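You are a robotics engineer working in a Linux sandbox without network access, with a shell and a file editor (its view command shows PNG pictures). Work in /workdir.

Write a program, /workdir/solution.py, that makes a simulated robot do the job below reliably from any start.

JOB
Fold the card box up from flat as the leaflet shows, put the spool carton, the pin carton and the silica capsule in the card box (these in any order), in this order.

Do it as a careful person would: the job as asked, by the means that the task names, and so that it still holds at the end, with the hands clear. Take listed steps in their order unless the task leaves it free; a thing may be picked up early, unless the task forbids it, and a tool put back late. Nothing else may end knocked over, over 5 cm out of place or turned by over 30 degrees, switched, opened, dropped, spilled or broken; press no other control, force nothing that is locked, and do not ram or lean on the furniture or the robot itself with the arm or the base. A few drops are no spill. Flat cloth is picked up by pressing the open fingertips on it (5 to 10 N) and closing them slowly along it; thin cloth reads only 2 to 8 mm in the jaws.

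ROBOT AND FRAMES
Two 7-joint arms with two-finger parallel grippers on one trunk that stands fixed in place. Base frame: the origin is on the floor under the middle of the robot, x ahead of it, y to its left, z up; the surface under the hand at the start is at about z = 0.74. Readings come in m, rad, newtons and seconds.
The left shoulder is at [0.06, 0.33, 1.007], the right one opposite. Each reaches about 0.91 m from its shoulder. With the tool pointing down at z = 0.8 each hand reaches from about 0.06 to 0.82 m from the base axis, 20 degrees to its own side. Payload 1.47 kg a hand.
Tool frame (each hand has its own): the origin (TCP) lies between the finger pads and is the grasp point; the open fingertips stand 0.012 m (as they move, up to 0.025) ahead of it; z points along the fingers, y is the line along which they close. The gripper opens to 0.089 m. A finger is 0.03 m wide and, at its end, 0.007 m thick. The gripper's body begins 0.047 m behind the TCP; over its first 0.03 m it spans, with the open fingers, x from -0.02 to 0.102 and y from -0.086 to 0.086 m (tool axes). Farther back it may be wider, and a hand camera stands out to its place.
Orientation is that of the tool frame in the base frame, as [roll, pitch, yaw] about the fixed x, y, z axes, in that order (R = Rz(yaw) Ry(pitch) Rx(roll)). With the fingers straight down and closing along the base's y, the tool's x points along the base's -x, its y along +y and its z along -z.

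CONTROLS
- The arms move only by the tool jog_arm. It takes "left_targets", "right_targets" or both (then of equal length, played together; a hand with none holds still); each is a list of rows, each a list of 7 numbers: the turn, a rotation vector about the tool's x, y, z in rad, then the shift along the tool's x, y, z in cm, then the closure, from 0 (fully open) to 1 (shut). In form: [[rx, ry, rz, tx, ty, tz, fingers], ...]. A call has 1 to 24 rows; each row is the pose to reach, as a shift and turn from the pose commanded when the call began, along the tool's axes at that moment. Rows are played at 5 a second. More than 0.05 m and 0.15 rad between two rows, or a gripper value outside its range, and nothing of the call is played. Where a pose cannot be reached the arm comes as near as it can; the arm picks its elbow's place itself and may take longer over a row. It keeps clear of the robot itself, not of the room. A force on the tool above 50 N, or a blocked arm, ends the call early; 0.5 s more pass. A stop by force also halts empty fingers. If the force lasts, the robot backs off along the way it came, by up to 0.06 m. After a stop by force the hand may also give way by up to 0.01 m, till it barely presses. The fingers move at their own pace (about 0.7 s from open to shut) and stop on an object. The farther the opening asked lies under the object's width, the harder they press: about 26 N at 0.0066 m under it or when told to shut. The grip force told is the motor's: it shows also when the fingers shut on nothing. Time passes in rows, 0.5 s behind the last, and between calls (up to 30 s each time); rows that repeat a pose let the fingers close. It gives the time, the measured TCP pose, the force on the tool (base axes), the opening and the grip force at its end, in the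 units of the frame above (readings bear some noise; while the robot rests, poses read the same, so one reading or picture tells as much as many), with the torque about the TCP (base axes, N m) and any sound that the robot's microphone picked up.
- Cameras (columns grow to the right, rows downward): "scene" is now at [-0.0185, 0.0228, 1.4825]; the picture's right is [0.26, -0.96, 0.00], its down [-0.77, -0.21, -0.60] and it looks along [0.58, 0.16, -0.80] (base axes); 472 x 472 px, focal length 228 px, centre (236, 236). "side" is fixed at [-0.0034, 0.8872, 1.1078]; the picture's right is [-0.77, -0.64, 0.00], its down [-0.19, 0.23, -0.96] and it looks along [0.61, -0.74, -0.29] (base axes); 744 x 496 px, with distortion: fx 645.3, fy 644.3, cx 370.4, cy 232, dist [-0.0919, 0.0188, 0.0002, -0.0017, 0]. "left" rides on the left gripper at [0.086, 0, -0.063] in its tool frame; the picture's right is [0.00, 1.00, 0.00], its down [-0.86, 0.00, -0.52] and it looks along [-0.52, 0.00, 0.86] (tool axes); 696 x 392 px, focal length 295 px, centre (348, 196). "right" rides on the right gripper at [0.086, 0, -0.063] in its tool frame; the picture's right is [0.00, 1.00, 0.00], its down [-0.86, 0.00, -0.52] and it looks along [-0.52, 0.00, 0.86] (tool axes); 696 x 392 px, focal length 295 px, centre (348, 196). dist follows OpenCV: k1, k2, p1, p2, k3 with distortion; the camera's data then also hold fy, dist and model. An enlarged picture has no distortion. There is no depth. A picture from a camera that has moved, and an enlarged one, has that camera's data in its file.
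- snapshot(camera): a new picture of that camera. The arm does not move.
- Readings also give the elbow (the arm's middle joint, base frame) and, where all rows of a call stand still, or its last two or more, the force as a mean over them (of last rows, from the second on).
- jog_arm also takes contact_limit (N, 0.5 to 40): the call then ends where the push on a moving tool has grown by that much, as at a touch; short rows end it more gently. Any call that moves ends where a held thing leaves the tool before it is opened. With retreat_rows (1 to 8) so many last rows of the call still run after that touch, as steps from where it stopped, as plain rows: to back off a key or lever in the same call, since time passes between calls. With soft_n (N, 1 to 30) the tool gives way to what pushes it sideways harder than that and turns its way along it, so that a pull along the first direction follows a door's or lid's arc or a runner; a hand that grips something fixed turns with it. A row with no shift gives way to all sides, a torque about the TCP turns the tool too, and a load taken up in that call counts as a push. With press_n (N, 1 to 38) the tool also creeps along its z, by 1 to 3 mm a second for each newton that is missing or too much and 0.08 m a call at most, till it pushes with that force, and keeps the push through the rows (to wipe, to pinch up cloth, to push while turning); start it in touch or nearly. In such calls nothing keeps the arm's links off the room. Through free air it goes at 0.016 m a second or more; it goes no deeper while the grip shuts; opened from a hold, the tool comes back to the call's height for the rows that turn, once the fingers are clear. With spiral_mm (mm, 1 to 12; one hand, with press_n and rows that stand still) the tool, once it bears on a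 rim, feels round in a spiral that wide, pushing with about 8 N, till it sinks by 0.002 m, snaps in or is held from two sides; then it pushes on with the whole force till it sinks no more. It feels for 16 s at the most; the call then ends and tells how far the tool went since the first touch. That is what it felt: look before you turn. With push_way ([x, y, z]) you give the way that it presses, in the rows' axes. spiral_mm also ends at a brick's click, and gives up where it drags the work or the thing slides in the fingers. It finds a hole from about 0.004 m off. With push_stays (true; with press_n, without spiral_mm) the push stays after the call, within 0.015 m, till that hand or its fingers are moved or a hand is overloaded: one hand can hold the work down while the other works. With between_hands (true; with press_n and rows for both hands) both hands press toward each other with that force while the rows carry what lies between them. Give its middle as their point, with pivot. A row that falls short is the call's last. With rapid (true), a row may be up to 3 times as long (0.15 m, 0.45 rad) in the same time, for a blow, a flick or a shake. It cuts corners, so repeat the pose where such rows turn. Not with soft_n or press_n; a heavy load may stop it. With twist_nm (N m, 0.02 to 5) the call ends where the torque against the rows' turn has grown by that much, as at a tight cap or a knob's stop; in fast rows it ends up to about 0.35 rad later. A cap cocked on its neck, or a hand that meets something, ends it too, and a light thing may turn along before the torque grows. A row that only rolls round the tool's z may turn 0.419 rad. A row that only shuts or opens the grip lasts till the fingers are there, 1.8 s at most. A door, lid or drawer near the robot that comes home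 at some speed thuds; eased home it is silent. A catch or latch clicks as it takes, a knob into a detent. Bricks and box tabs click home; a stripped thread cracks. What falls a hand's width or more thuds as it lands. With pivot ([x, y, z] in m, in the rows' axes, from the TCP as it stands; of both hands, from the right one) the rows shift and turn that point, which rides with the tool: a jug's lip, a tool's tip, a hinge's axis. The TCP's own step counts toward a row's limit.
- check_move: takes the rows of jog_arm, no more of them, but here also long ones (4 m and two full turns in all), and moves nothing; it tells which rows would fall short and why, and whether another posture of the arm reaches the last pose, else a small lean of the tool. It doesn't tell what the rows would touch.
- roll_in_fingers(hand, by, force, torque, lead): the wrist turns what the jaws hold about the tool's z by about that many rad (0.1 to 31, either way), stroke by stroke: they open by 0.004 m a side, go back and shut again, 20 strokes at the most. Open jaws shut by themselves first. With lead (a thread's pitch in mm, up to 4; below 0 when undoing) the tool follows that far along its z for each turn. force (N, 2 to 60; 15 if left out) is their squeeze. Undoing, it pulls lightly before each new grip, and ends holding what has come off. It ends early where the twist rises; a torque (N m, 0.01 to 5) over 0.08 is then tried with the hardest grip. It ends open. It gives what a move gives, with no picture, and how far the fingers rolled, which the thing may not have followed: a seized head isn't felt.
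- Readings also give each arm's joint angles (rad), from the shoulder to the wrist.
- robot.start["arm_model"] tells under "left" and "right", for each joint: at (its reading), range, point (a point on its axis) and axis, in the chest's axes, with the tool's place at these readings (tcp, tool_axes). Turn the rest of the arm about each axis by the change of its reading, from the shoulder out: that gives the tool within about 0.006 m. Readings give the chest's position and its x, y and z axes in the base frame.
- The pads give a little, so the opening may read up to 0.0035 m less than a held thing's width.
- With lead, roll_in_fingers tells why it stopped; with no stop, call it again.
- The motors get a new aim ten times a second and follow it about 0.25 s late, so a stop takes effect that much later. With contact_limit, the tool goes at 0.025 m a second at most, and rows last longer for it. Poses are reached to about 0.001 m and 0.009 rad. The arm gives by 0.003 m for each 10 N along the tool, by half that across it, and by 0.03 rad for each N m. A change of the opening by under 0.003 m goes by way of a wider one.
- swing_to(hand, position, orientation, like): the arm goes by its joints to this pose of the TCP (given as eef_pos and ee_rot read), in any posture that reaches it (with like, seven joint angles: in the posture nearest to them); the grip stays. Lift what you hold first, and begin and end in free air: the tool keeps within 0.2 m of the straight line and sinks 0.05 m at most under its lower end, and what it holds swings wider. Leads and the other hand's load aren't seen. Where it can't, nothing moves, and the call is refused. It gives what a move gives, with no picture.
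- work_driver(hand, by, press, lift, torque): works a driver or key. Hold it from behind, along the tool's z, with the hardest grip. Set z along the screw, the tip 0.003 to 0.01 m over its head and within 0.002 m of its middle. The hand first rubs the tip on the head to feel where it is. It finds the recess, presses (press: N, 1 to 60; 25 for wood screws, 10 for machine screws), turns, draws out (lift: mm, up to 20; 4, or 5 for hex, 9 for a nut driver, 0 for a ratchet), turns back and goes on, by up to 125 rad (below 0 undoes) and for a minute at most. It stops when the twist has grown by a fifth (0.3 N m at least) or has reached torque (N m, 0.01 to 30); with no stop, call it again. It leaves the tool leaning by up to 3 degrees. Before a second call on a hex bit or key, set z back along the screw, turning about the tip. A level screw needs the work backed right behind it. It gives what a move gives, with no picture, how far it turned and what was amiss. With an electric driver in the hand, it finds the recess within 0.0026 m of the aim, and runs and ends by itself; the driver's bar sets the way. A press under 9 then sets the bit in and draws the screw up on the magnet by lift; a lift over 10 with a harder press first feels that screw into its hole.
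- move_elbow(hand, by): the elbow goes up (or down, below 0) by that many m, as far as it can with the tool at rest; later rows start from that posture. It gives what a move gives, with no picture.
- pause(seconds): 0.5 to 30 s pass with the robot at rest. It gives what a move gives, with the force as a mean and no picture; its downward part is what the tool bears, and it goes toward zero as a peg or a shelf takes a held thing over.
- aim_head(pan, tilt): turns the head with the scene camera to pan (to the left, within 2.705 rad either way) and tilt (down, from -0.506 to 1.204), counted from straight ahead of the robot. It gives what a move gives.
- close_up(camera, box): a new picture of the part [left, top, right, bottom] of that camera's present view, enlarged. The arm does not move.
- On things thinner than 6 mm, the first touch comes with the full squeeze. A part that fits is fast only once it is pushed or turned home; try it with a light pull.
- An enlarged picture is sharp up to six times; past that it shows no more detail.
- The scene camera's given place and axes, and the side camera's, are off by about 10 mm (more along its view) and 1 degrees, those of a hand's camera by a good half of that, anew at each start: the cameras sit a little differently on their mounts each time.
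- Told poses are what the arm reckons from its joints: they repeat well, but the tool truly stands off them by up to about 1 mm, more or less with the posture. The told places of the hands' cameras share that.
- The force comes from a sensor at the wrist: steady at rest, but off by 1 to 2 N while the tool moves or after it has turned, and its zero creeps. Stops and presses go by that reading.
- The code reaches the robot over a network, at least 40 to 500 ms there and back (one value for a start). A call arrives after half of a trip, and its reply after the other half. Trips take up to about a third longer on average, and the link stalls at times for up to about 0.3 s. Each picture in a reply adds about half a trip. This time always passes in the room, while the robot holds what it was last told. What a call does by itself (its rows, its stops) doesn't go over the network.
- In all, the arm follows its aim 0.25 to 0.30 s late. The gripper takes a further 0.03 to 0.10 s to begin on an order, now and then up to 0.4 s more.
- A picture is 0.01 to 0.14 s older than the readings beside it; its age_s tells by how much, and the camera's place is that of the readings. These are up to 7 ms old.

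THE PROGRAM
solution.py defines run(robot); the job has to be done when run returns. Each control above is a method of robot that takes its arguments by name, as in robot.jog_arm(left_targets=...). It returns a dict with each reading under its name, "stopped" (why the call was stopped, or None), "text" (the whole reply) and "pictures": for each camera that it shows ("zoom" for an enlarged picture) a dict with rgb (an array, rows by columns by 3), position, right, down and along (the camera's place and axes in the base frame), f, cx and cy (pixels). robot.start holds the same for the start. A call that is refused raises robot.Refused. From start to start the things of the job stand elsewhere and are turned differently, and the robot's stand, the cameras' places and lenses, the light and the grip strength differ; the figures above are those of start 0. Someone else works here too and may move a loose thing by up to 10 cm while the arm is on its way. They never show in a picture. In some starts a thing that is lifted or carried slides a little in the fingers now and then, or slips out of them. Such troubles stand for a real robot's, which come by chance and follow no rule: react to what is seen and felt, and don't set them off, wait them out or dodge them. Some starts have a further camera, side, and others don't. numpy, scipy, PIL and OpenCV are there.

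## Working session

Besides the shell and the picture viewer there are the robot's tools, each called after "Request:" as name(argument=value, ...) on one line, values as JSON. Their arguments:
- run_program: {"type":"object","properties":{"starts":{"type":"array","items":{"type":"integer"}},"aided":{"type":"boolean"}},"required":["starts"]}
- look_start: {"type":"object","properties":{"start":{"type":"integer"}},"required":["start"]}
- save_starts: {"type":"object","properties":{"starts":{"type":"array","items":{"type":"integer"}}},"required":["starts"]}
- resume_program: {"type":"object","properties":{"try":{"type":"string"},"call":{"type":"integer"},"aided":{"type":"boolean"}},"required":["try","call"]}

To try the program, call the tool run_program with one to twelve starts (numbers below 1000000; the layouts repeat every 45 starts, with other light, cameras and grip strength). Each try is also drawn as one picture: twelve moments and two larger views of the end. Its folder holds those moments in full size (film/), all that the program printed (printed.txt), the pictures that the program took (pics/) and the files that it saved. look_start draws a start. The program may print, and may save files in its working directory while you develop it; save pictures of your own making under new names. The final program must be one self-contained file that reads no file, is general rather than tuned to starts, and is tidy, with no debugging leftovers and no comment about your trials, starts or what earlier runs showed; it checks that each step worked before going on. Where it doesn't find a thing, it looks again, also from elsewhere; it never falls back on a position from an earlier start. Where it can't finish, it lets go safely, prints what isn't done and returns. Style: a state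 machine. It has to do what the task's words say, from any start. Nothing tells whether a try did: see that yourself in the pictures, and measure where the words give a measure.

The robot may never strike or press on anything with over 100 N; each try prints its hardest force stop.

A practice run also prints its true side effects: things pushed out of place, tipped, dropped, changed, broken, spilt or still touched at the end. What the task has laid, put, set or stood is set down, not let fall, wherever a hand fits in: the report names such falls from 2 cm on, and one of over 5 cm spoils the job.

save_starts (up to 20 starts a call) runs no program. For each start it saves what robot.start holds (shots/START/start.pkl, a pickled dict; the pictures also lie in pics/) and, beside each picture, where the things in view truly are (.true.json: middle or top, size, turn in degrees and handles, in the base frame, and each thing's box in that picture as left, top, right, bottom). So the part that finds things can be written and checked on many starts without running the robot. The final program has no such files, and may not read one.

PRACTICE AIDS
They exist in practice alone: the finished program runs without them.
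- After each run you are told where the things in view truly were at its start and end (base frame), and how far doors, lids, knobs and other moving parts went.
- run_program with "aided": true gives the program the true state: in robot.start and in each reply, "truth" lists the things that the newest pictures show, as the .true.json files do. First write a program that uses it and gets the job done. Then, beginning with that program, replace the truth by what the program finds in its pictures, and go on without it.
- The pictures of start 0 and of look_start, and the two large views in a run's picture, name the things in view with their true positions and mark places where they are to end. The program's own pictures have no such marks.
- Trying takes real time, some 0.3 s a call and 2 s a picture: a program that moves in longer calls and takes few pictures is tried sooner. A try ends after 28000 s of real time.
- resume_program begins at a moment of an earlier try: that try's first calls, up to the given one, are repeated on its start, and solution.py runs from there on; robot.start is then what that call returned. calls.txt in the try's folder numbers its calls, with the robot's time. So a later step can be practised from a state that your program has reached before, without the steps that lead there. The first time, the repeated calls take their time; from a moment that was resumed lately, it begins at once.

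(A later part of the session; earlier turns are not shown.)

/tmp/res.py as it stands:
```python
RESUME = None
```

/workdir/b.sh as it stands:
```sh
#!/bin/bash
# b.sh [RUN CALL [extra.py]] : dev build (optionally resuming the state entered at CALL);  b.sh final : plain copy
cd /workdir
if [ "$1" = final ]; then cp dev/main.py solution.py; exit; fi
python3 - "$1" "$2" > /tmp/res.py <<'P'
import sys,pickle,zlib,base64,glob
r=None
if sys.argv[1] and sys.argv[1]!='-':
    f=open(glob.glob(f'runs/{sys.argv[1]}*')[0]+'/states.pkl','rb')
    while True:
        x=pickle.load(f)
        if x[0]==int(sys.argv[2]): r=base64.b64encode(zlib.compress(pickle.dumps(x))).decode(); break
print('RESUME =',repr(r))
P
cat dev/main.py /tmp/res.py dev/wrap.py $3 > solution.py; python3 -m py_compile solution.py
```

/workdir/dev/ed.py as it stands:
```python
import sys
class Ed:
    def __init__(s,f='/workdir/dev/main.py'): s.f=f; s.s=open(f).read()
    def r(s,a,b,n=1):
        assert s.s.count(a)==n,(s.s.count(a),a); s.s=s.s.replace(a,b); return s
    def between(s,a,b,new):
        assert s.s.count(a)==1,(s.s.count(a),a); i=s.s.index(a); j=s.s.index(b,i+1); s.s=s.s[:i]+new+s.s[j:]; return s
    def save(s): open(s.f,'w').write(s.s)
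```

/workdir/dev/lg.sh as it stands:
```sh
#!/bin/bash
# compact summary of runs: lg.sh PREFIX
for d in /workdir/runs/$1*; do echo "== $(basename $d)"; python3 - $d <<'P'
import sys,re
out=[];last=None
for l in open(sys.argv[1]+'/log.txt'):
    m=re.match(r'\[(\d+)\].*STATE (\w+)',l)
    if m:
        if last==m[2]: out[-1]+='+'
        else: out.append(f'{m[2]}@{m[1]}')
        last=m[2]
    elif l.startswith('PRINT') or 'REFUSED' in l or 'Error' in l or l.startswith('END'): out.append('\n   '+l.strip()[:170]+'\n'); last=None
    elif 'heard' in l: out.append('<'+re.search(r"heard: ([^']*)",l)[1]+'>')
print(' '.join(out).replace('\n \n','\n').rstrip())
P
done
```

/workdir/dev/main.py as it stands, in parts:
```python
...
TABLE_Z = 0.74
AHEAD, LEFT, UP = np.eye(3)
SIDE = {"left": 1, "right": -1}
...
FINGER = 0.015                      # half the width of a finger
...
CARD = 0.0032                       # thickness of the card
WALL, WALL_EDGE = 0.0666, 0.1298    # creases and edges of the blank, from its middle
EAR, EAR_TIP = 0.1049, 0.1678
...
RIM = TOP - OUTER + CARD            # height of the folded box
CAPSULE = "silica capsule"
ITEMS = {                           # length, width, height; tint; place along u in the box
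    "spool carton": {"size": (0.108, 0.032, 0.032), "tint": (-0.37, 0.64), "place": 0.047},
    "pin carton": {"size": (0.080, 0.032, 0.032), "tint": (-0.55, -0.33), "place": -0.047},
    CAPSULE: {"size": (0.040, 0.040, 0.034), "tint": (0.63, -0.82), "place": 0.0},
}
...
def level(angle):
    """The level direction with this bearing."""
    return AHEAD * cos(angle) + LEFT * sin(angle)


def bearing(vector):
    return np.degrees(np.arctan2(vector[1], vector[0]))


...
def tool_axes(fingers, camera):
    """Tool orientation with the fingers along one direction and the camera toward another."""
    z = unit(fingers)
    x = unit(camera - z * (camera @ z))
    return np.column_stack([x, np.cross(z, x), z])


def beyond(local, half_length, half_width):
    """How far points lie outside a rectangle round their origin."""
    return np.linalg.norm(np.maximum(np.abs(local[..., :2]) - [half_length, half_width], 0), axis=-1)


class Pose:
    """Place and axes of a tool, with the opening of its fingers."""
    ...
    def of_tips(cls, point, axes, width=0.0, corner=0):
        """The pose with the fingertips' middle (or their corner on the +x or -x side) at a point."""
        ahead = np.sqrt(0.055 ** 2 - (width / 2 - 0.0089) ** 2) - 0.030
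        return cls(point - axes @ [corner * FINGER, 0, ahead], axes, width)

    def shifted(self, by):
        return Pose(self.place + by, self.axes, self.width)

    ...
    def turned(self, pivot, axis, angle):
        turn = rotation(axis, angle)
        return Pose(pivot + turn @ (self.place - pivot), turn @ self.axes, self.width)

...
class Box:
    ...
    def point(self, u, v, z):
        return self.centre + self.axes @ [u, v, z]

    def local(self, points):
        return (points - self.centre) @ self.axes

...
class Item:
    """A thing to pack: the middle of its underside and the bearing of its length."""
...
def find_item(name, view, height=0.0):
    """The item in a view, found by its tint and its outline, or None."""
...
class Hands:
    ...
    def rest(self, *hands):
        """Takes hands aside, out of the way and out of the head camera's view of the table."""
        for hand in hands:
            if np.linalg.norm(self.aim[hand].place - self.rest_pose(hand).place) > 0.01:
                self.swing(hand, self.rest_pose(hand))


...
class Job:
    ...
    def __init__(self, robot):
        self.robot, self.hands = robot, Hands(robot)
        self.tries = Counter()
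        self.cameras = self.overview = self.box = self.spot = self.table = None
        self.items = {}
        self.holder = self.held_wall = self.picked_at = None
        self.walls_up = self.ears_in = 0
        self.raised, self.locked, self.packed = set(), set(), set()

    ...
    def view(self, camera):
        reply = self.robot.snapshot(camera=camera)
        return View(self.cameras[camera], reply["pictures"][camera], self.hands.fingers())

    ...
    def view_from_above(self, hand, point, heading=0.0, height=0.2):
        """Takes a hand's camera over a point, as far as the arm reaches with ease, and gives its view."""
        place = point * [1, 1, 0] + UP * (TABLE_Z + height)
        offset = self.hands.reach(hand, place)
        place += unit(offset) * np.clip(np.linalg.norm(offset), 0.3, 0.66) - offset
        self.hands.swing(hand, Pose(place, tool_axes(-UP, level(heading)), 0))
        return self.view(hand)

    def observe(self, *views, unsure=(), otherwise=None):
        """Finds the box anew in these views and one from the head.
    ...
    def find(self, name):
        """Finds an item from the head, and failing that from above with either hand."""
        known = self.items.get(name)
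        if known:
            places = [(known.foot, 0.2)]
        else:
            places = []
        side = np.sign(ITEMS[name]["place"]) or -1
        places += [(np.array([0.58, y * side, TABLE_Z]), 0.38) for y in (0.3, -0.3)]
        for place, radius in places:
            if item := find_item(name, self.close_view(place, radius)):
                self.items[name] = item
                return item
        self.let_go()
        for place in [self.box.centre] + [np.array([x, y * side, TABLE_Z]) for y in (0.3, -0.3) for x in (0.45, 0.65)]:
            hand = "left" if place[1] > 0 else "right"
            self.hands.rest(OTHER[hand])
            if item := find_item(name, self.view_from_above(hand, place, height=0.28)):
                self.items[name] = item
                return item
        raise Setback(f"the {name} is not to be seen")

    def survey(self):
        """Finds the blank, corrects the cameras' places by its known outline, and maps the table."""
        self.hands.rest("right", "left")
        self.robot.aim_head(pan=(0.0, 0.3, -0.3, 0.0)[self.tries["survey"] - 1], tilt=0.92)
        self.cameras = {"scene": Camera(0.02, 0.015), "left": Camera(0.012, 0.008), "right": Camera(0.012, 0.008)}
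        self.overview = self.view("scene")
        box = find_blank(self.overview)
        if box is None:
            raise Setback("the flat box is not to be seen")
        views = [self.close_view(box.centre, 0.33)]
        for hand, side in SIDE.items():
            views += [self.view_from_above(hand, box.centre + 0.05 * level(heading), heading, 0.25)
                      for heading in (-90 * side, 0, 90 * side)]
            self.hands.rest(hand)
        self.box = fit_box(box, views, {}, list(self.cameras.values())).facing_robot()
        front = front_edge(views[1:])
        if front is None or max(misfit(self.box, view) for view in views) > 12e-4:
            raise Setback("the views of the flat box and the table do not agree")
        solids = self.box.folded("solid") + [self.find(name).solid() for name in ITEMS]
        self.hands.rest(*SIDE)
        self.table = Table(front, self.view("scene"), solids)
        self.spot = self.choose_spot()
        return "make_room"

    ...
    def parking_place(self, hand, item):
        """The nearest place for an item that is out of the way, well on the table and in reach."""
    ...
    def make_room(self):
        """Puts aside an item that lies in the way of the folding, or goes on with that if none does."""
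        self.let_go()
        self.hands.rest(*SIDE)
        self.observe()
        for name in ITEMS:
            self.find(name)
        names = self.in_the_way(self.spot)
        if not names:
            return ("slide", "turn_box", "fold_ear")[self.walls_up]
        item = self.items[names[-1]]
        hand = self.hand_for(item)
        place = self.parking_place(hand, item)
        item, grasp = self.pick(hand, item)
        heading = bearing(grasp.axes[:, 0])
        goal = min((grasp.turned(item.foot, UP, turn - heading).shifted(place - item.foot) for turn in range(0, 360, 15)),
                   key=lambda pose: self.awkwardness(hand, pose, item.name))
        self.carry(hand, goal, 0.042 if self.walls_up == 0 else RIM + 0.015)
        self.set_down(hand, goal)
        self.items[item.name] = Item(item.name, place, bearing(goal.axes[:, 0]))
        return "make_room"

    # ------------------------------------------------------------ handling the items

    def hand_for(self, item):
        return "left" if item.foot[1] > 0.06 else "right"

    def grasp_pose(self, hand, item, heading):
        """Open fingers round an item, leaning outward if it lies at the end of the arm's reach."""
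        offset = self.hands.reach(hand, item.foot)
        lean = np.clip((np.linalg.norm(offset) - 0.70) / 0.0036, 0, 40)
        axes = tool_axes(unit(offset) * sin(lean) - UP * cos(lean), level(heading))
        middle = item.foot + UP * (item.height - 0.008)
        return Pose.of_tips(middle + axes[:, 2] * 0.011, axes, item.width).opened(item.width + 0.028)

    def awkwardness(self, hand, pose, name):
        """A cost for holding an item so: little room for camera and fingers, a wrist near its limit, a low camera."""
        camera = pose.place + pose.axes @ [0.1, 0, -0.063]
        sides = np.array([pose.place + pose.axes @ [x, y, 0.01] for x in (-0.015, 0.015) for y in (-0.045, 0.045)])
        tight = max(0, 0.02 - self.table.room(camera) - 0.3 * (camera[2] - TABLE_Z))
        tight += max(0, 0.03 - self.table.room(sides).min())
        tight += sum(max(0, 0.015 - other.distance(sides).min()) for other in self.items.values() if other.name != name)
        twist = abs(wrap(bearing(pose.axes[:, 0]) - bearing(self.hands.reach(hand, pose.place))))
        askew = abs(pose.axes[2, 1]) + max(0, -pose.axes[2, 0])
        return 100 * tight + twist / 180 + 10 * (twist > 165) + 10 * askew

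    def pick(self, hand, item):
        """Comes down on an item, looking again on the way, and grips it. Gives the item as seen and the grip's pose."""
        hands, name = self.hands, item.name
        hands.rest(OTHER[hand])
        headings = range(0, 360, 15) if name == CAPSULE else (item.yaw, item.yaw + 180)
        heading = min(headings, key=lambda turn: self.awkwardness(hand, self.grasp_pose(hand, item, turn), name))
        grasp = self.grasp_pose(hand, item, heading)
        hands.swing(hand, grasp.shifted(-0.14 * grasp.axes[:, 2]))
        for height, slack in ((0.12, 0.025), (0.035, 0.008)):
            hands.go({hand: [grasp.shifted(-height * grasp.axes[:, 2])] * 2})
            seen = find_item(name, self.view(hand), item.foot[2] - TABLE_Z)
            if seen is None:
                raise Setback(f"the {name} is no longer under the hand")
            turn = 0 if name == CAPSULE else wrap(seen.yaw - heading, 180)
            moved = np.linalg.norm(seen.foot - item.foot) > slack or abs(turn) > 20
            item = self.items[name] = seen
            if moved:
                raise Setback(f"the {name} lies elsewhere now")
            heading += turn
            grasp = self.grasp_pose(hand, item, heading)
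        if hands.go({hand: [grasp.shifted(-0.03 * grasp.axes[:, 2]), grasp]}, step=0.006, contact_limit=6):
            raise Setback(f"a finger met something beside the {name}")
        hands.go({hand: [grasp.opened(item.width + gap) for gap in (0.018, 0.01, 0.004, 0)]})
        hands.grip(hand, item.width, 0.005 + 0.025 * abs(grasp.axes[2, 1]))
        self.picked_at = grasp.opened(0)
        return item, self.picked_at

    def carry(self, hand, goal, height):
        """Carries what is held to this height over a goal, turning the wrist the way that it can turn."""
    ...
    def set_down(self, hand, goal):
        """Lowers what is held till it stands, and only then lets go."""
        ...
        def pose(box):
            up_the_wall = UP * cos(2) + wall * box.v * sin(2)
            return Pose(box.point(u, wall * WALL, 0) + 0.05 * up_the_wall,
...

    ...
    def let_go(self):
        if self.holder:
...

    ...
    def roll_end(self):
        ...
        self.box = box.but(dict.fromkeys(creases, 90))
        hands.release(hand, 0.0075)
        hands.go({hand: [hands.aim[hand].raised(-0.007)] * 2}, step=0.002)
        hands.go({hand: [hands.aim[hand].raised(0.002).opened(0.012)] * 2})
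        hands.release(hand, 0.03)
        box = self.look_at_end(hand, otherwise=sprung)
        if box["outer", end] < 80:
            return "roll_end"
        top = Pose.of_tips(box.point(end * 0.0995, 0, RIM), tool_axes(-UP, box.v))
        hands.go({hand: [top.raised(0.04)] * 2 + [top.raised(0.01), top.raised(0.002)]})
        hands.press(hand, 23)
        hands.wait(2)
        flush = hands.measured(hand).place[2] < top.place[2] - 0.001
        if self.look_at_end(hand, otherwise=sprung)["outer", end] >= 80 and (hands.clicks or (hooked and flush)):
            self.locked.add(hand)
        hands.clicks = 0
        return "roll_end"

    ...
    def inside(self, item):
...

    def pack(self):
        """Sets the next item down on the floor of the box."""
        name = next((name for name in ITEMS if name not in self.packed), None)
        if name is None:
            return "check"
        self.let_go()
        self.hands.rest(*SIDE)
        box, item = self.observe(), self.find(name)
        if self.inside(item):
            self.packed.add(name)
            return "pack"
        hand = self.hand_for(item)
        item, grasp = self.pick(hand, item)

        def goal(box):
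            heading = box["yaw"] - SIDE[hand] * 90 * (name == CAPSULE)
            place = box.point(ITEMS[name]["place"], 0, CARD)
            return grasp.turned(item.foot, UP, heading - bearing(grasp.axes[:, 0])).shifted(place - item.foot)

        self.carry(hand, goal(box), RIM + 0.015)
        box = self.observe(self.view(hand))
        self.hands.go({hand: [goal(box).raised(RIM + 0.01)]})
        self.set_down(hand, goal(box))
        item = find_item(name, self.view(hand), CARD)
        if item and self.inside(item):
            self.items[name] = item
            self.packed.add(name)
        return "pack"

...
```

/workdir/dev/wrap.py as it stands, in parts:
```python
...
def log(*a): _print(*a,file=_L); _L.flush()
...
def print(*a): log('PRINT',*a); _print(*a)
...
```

```bash
cd /workdir && cat > /tmp/e.py <<'P'
import sys; sys.path.insert(0,'/workdir/dev')
from ed import Ed
e=Ed()
e.r('''            views += [self.view_from_above(hand, box.centre + 0.05 * level(heading), heading, 0.25)
                      for heading in (-90 * side, 0, 90 * side)]
''','''            stations = ((-90, 0, -0.05), (0, 0.03, -0.08), (0, 0.05, 0.17), (90, -0.1, 0.05))
            views += [self.view_from_above(hand, box.centre + [x, y * side, 0], heading * side, 0.25)
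                      for heading, x, y in stations]
''')
e.r('''        top = Pose.of_tips(box.point(end * 0.0995, 0, RIM), tool_axes(-UP, box.v))
''','''        top = Pose.of_tips(box.point(end * EAR, 0, RIM), tool_axes(0.05 * end * box.u - UP, end * box.u))
''')
e.between('''        item = self.items[names[-1]]
''','''    # ------------------------------------------------------------ handling the items''','''        self.put_aside(self.items[CAPSULE if self.hemmed_in(names[-1]) else names[-1]])
        return "make_room"

    def put_aside(self, item):
        hand = self.hand_for(item)
        place = self.parking_place(hand, item)
        item, grasp = self.pick(hand, item)
        turns = np.arange(0, 360, 15) - bearing(grasp.axes[:, 0])
        goal = min((grasp.turned(item.foot, UP, turn).shifted(place - item.foot) for turn in turns),
                   key=lambda pose: self.awkwardness(hand, pose, item.name))
        self.carry(hand, goal, 0.042 if self.walls_up == 0 else RIM + 0.015)
        self.items[item.name] = Item(item.name, place, bearing(goal.axes[:, 0]))
        self.set_down(hand, goal)

''')
e.r('''    def grasp_pose(self, hand, item, heading):''','''    def hemmed_in(self, name):
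        """Whether the capsule stands where a finger has to go to grip this item."""
        item, capsule = self.items[name], self.items[CAPSULE]
        return item is not capsule and beyond((capsule.foot - item.foot) @ item.axes, FINGER, 0.045) < capsule.width / 2

    def outside_walls(self, points):
        """How far points lie outside the walls of the folded box; below 0 within them."""
        return (np.abs(self.box.local(points))[..., :2] - [EAR, WALL]).max(axis=-1)

    def grasp_pose(self, hand, item, heading):''')
e.r('''        twist = abs(''','''        if self.locked:
            tight += max(0, 0.01 - (self.outside_walls(sides) * np.sign(self.outside_walls(pose.place))).min())
        twist = abs(''')
e.r('seen = find_item(name, self.view(hand), item.foot[2] - TABLE_Z)','seen = find_item(name, self.view(hand), CARD * (self.outside_walls(item.foot) < 0))')
e.between('''        """Sets the next item down on the floor of the box."""''','''        hand = self.hand_for(item)
        item, grasp = self.pick(hand, item)

        def goal''','''        """Sets the next item down on the floor of the box. One that has slipped in is taken up and set down anew."""
        names = [name for name in ITEMS if name not in self.packed]
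        if not names:
            return "check"
        self.let_go()
        self.hands.rest(*SIDE)
        box, name = self.observe(), names[0]
        item, *_ = [self.find(name) for name in names]
        if self.inside(item):
            self.tries[name] += 1
            if name in self.stood or self.tries[name] > 2:
                self.packed.add(name)
                return "pack"
        if CAPSULE in names and self.hemmed_in(name):
            self.put_aside(self.items[CAPSULE])
            return "pack"
''')
e.r('''        self.set_down(hand, goal(box))
''','''        self.set_down(hand, goal(box))
        self.stood.add(name)
''')
e.r('self.raised, self.locked, self.packed = set(), set(), set()','self.raised, self.locked, self.stood, self.packed = set(), set(), set(), set()')
e.r('''        known = self.items.get(name)
        if known:
            places = [(known.foot, 0.2)]
        else:
            places = []
''','''        places = [(self.items[name].foot, 0.2)] if name in self.items else []
''')
e.save()
P
python3 /tmp/e.py && ./b.sh
```

```text
(no output)
```

Request:
run_program(starts=[15,28,10,44], aided=true)

```text
start 15: the program ran to its end; ended at 767 s after 366 calls; force stops 0; side effects: none; picture: runs/032_start15/film.png
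truly, at the start (base frame, m): card box middle [0.603, 0.107, 0.741], turned 49.0 degrees; spool carton middle [0.654, 0.411, 0.756], turned 62.0 degrees; card box inside top [0.6, 0.11, 0.743], turned 49.0 degrees; pin carton middle [0.564, -0.245, 0.756], turned 2.0 degrees; silica capsule middle [0.816, -0.248, 0.757], turned 34.0 degrees; card box right back ear middle [0.619, 0.272, 0.741], turned to 0.0 degrees (shut 90.0, open 0.0); card box back wall middle [0.529, 0.172, 0.741], turned to 0.0 degrees (shut 90.0, open 0.0); card box right outer wall middle [0.695, 0.212, 0.741], turned to 0.0 degrees (shut 90.0, open 0.0); card box right wall top middle [0.718, 0.238, 0.741], turned to 0.0 degrees (shut 90.0, open 0.0); card box right inner wall middle [0.741, 0.264, 0.741], turned to 0.0 degrees (shut 90.0, open 0.0); card box left inner wall middle [0.465, -0.05, 0.741], turned to 0.0 degrees (shut 90.0, open 0.0); card box left wall top middle [0.488, -0.024, 0.741], turned to 0.0 degrees (shut 90.0, open 0.0); card box left outer wall middle [0.511, 0.002, 0.741], turned to 0.0 degrees (shut 90.0, open 0.0); card box left front ear middle [0.587, -0.058, 0.741], turned to 0.0 degrees (shut 90.0, open 0.0); card box right front ear middle [0.765, 0.144, 0.741], turned to 0.0 degrees (shut 90.0, open 0.0); card box left back ear middle [0.441, 0.069, 0.741], turned to 0.0 degrees (shut 90.0, open 0.0)
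truly, at the end (base frame, m): card box middle [0.508, 0.036, 0.741], turned -91.0 degrees; spool carton middle [0.507, 0.082, 0.759], turned 89.0 degrees; card box inside top [0.512, 0.036, 0.743], turned -91.0 degrees; pin carton middle [0.509, -0.012, 0.759], turned -91.0 degrees; silica capsule middle [0.506, 0.035, 0.76], turned 118.0 degrees; punch holder middle [0.556, 0.705, 0.76], turned -90.0 degrees
truly, parts that move: card box right back ear turns from 90 (shut) to 0 (open) degrees: 0 at the start, -45.7 to 155.8 on the way, 89.6 at the end; card box back wall turns from 90 (shut) to 0 (open) degrees: 0 at the start, 0 to 151.3 on the way, 87.3 at the end; card box right outer wall turns from 90 (shut) to 0 (open) degrees: 0 at the start, 0 to 90.4 on the way, 89.5 at the end; card box right wall top turns from 90 (shut) to 0 (open) degrees: 0 at the start, 0 to 91 on the way, 90.9 at the end; card box right inner wall turns from 90 (shut) to 0 (open) degrees: 0 at the start, 0 to 109.4 on the way, 88.4 at the end; card box left inner wall turns from 90 (shut) to 0 (open) degrees: 0 at the start, 0 to 110.4 on the way, 88.1 at the end; card box left wall top turns from 90 (shut) to 0 (open) degrees: 0 at the start, 0 to 91.2 on the way, 91.2 at the end; card box left outer wall turns from 90 (shut) to 0 (open) degrees: 0 at the start, 0 to 90.4 on the way, 89.5 at the end
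The box is folded and holds the spool carton, the pin carton and the silica capsule.

start 28: the program ran to its end; ended at 700 s after 393 calls; force stops 0; side effects: none; picture: runs/032_start28/film.png
truly, at the start (base frame, m): card box middle [0.58, 0.054, 0.741], turned -139.0 degrees; spool carton middle [0.549, 0.4, 0.756], turned -146.0 degrees; card box inside top [0.582, 0.051, 0.743], turned -139.0 degrees; pin carton middle [0.461, -0.341, 0.756], turned 46.0 degrees; silica capsule middle [0.485, -0.236, 0.757], turned -47.0 degrees; card box right inner wall middle [0.422, -0.083, 0.741], turned to 0.0 degrees (shut 90.0, open 0.0); card box right wall top middle [0.448, -0.061, 0.741], turned to 0.0 degrees (shut 90.0, open 0.0); card box right back ear middle [0.541, -0.107, 0.741], turned to 0.0 degrees (shut 90.0, open 0.0); card box right outer wall middle [0.474, -0.038, 0.741], turned to 0.0 degrees (shut 90.0, open 0.0); card box front wall middle [0.515, 0.128, 0.741], turned to 0.0 degrees (shut 90.0, open 0.0); card box right front ear middle [0.414, 0.039, 0.741], turned to 0.0 degrees (shut 90.0, open 0.0); card box left front ear middle [0.618, 0.216, 0.741], turned to 0.0 degrees (shut 90.0, open 0.0); card box back wall middle [0.644, -0.02, 0.741], turned to 0.0 degrees (shut 90.0, open 0.0); card box left outer wall middle [0.685, 0.146, 0.741], turned to 0.0 degrees (shut 90.0, open 0.0); card box left wall top middle [0.711, 0.169, 0.741], turned to 0.0 degrees (shut 90.0, open 0.0)
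truly, at the end (base frame, m): card box middle [0.47, 0.028, 0.741], turned 91.0 degrees; spool carton middle [0.47, 0.076, 0.759], turned -89.0 degrees; card box inside top [0.466, 0.028, 0.743], turned 91.0 degrees; pin carton middle [0.471, -0.019, 0.759], turned 91.0 degrees; silica capsule middle [0.471, 0.028, 0.76], turned 29.0 degrees; punch holder middle [0.506, 0.755, 0.76], turned -90.0 degrees; card box right wall top middle [0.469, 0.133, 0.804], turned to 90.5 degrees (shut 90.0, open 0.0)
truly, parts that move: card box right inner wall turns from 90 (shut) to 0 (open) degrees: 0 at the start, 0 to 109.9 on the way, 88.8 at the end; card box right wall top turns from 90 (shut) to 0 (open) degrees: 0 at the start, 0 to 90.5 on the way, 90.5 at the end; card box right back ear turns from 90 (shut) to 0 (open) degrees: 0 at the start, -60.4 to 147.1 on the way, 89.6 at the end; card box right outer wall turns from 90 (shut) to 0 (open) degrees: 0 at the start, 0 to 90.4 on the way, 89.5 at the end; card box front wall turns from 90 (shut) to 0 (open) degrees: 0 at the start, 0 to 154.1 on the way, 87.6 at the end; card box right front ear turns from 90 (shut) to 0 (open) degrees: 0 at the start, -55.6 to 158.1 on the way, 89.6 at the end; card box left front ear turns from 90 (shut) to 0 (open) degrees: 0 at the start, -55.6 to 156.8 on the way, 89.6 at the end; card box back wall turns from 90 (shut) to 0 (open) degrees: 0 at the start, 0 to 155.6 on the way, 88 at the end
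solution.py:465: RuntimeWarning: Mean of empty slice.
  and table[first + 3:first + 15].mean() > 0.9 and xs[first] < view.place[0]):
  ret = ret.dtype.type(ret / rcount)
The box is folded and holds the spool carton, the pin carton and the silica capsule.

start 10: the program ran to its end; ended at 719 s after 398 calls; force stops 0; side effects: none; picture: runs/032_start10/film.png
truly, at the start (base frame, m): card box middle [0.595, 0.014, 0.741], turned 88.0 degrees; spool carton middle [0.39, 0.324, 0.756], turned -38.0 degrees; card box inside top [0.591, 0.014, 0.743], turned 88.0 degrees; pin carton middle [0.462, -0.289, 0.756], turned -69.0 degrees; silica capsule middle [0.472, -0.192, 0.757], turned 18.0 degrees; card box left back ear middle [0.493, -0.117, 0.741], turned to 0.0 degrees (shut 90.0, open 0.0); card box left inner wall middle [0.587, -0.195, 0.741], turned to 0.0 degrees (shut 90.0, open 0.0); card box right back ear middle [0.504, 0.152, 0.741], turned to 0.0 degrees (shut 90.0, open 0.0); card box left wall top middle [0.588, -0.161, 0.741], turned to 0.0 degrees (shut 90.0, open 0.0); card box left outer wall middle [0.589, -0.126, 0.741], turned to 0.0 degrees (shut 90.0, open 0.0); card box back wall middle [0.497, 0.018, 0.741], turned to 0.0 degrees (shut 90.0, open 0.0); card box right outer wall middle [0.601, 0.153, 0.741], turned to 0.0 degrees (shut 90.0, open 0.0); card box right wall top middle [0.603, 0.188, 0.741], turned to 0.0 degrees (shut 90.0, open 0.0); card box right inner wall middle [0.604, 0.223, 0.741], turned to 0.0 degrees (shut 90.0, open 0.0); card box left front ear middle [0.686, -0.125, 0.741], turned to 0.0 degrees (shut 90.0, open 0.0)
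truly, at the end (base frame, m): card box middle [0.407, 0.04, 0.741], turned -89.0 degrees; spool carton middle [0.407, 0.087, 0.759], turned -89.0 degrees; card box inside top [0.411, 0.041, 0.743], turned -89.0 degrees; pin carton middle [0.409, -0.006, 0.759], turned -89.0 degrees; silica capsule middle [0.406, 0.043, 0.76], turned 98.0 degrees; punch holder middle [0.456, 0.755, 0.76], turned -90.0 degrees; card box left wall top middle [0.405, 0.146, 0.804], turned to 90.6 degrees (shut 90.0, open 0.0); card box left front ear middle [0.368, 0.145, 0.773], turned to 89.6 degrees (shut 90.0, open 0.0); card box left outer wall middle [0.405, 0.149, 0.773], turned to 89.5 degrees (shut 90.0, open 0.0); card box left inner wall middle [0.406, 0.142, 0.773], turned to 88.7 degrees (shut 90.0, open 0.0); card box left back ear middle [0.443, 0.146, 0.773], turned to 89.6 degrees (shut 90.0, open 0.0)
truly, parts that move: card box left back ear turns from 90 (shut) to 0 (open) degrees: 0 at the start, -46.6 to 153.3 on the way, 89.6 at the end; card box left inner wall turns from 90 (shut) to 0 (open) degrees: 0 at the start, 0 to 109.7 on the way, 88.7 at the end; card box right back ear turns from 90 (shut) to 0 (open) degrees: 0 at the start, -46.6 to 153.6 on the way, 89.6 at the end; card box left wall top turns from 90 (shut) to 0 (open) degrees: 0 at the start, 0 to 90.6 on the way, 90.6 at the end; card box left outer wall turns from 90 (shut) to 0 (open) degrees: 0 at the start, 0 to 90.4 on the way, 89.5 at the end; card box back wall turns from 90 (shut) to 0 (open) degrees: 0 at the start, 0 to 151.6 on the way, 87.5 at the end; card box right outer wall turns from 90 (shut) to 0 (open) degrees: 0 at the start, 0 to 90.4 on the way, 89.5 at the end; card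 box right wall top turns from 90 (shut) to 0 (open) degrees: 0 at the start, 0 to 90.8 on the way, 90.7 at the end
The box is folded and holds the spool carton, the pin carton and the silica capsule.

start 44: the program ran to its end; ended at 846 s after 382 calls; force stops 0; side effects: none; picture: runs/032_start44/film.png
truly, at the start (base frame, m): card box middle [0.577, 0.089, 0.741], turned 83.0 degrees; spool carton middle [0.419, 0.203, 0.756], turned -23.0 degrees; card box inside top [0.573, 0.089, 0.743], turned 83.0 degrees; pin carton middle [0.444, -0.174, 0.756], turned 119.0 degrees; silica capsule middle [0.71, -0.185, 0.757], turned 173.0 degrees; card box left inner wall middle [0.552, -0.119, 0.741], turned to 0.0 degrees (shut 90.0, open 0.0); card box left back ear middle [0.465, -0.034, 0.741], turned to 0.0 degrees (shut 90.0, open 0.0); card box left wall top middle [0.556, -0.085, 0.741], turned to 0.0 degrees (shut 90.0, open 0.0); card box left outer wall middle [0.56, -0.05, 0.741], turned to 0.0 degrees (shut 90.0, open 0.0); card box back wall middle [0.479, 0.1, 0.741], turned to 0.0 degrees (shut 90.0, open 0.0); card box right back ear middle [0.497, 0.234, 0.741], turned to 0.0 degrees (shut 90.0, open 0.0); card box right outer wall middle [0.593, 0.228, 0.741], turned to 0.0 degrees (shut 90.0, open 0.0); card box left front ear middle [0.657, -0.056, 0.741], turned to 0.0 degrees (shut 90.0, open 0.0); card box right wall top middle [0.597, 0.263, 0.741], turned to 0.0 degrees (shut 90.0, open 0.0); card box right inner wall middle [0.601, 0.297, 0.741], turned to 0.0 degrees (shut 90.0, open 0.0); card box front wall middle [0.674, 0.077, 0.741], turned to 0.0 degrees (shut 90.0, open 0.0)
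truly, at the end (base frame, m): card box middle [0.467, 0.037, 0.741], turned -89.0 degrees; spool carton middle [0.468, 0.084, 0.759], turned -89.0 degrees; card box inside top [0.471, 0.037, 0.743], turned -89.0 degrees; pin carton middle [0.469, -0.01, 0.759], turned 91.0 degrees; silica capsule middle [0.468, 0.038, 0.76], turned -96.0 degrees; punch holder middle [0.506, 0.755, 0.76], turned -90.0 degrees; card box left wall top middle [0.466, 0.142, 0.804], turned to 91.5 degrees (shut 90.0, open 0.0); card box left front ear middle [0.428, 0.142, 0.773], turned to 89.6 degrees (shut 90.0, open 0.0); card box left outer wall middle [0.466, 0.146, 0.773], turned to 89.5 degrees (shut 90.0, open 0.0)
truly, parts that move: card box left inner wall turns from 90 (shut) to 0 (open) degrees: 0 at the start, 0 to 109.3 on the way, 87.8 at the end; card box left back ear turns from 90 (shut) to 0 (open) degrees: 0 at the start, -54.6 to 157.3 on the way, 89.6 at the end; card box left wall top turns from 90 (shut) to 0 (open) degrees: 0 at the start, 0 to 91.5 on the way, 91.5 at the end; card box left outer wall turns from 90 (shut) to 0 (open) degrees: 0 at the start, 0 to 90.4 on the way, 89.5 at the end; card box back wall turns from 90 (shut) to 0 (open) degrees: 0 at the start, 0 to 153.8 on the way, 87.7 at the end; card box right back ear turns from 90 (shut) to 0 (open) degrees: 0 at the start, -54.6 to 155.1 on the way, 89.6 at the end; card box right outer wall turns from 90 (shut) to 0 (open) degrees: 0 at the start, 0 to 90.4 on the way, 89.5 at the end; card box left front ear turns from 90 (shut) to 0 (open) degrees: 0 at the start, -51.7 to 148.2 on the way, 89.6 at the end
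solution.py:465: RuntimeWarning: Mean of empty slice.
  and table[first + 3:first + 15].mean() > 0.9 and xs[first] < view.place[0]):
  ret = ret.dtype.type(ret / rcount)
The box is folded and holds the spool carton, the pin carton and the silica capsule.
```

```bash
cd /workdir; dev/lg.sh 032 | grep -v "PRINT The box"; for r in runs/032*; do grep -E "survey \[" $r/log.txt | sed -E 's/.*survey//'; grep -E "^  table" $r/log.txt | cut -c1-70; python3 - $r <<'P'
import re,sys,numpy as np
E=[];M=[]
for l in open(sys.argv[1]+'/log.txt'):
    m=re.search(r'obs \[(.*?)\].*err\((.*?)\)',l)
    if m: E.append(eval(m[2])); M.append(max(eval('['+m[1]+']')))
E=np.array(E); print('  mean',E.mean(0).round(1),'max',np.abs(E).max(0),'misfit',sorted(M)[-3:])
P
done
cat > /tmp/e.py <<'P'
import sys; sys.path.insert(0,'/workdir/dev')
from ed import Ed
e=Ed()
e.r('''            if (first > 15 and other[first - 15:first - 2].mean() > 0.9''','''            if (15 < first < len(xs) - 15 and other[first - 15:first - 2].mean() > 0.9''')
e.save()
P
python3 /tmp/e.py; ./b.sh; cp dev/main.py dev/main_v4a.py
```

```text
== 032_start10
survey@0 make_room@27+++ slide@82++ fold_wall@98 make_room@119 turn_box@124+ fold_wall@137 make_room@155 fold_ear@160++++ raise_end@237++ roll_end@270 <click, click>+ <click, click>+ pack@328+++ check@394 
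   END 398 718.8 real 603
== 032_start15
survey@0 make_room@27+ slide@48++ fold_wall@64 make_room@86 turn_box@91+ fold_wall@104 make_room@122 fold_ear@127++++ raise_end@204++ roll_end@237 <click, click>+ <click, click>+ pack@296+++ check@362 
   END 366 766.7 real 618
== 032_start28
survey@0 make_room@27++ slide@65++++ fold_wall@93 make_room@114 turn_box@119+ fold_wall@132 make_room@150 fold_ear@155++++ raise_end@232++ roll_end@265 <click, click>+ <click, click>+ pack@323+++ check@389 
   END 393 699.5 real 583
== 032_start44
survey@0 make_room@27++ slide@65++ fold_wall@81 make_room@102 turn_box@107+ fold_wall@120 make_room@138 fold_ear@143++++ raise_end@220++ roll_end@253 <click, click>+ <click, click>+ pack@312+++ check@378 
   END 382 845.6 real 642
 [0.1, 1.8, 0.5, 0.2, 1.2, 0.9, 0.7, 0.0, 1.5] (0.594,0.013,-2.3) err(-1.0,-0.9,-0.3) 
  table 0.3270000000000002 -0.4099999999999997 spot 0.0388480000000000
  mean [-1.8 -0.2  0. ] max [2.5 1.2 0.4] misfit [2.1, 2.3, 2.7]
 [0.0, 1.1, 1.4, 0.3, 1.4, 0.8, 0.3, 1.8, 1.2] (0.603,0.106,-41.6) err(-0.5,-0.6,-0.6) 
  table 0.42600000000000027 -0.45999999999999974 spot 0.03529411764705
  mean [-0.8 -0.4 -0.3] max [2.1 1.4 0.6] misfit [1.9, 2.1, 3.3]
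 [0.0, 1.1, 1.9, 0.7, 1.6, 1.4, 0.7, 1.9, 0.6] (0.580,0.055,-48.9) err(0.1,0.7,0.1) 
  table 0.3780000000000002 -0.4049999999999997 spot 0.0263314285714285
  mean [0.2 0.1 0.1] max [1.5 1.2 0.4] misfit [1.8, 2.1, 2.9]
 [0.0, 0.7, 0.1, 0.0, 1.3, 1.0, 0.1, 0.0, 0.4] (0.577,0.088,-6.8) err(0.5,-0.6,0.2) 
  table 0.3790000000000002 -0.4099999999999997 spot 0.0362133333333333
  mean [-0.1 -0.5 -0.1] max [1.2 1.6 0.3] misfit [2.2, 2.3, 2.5]
```

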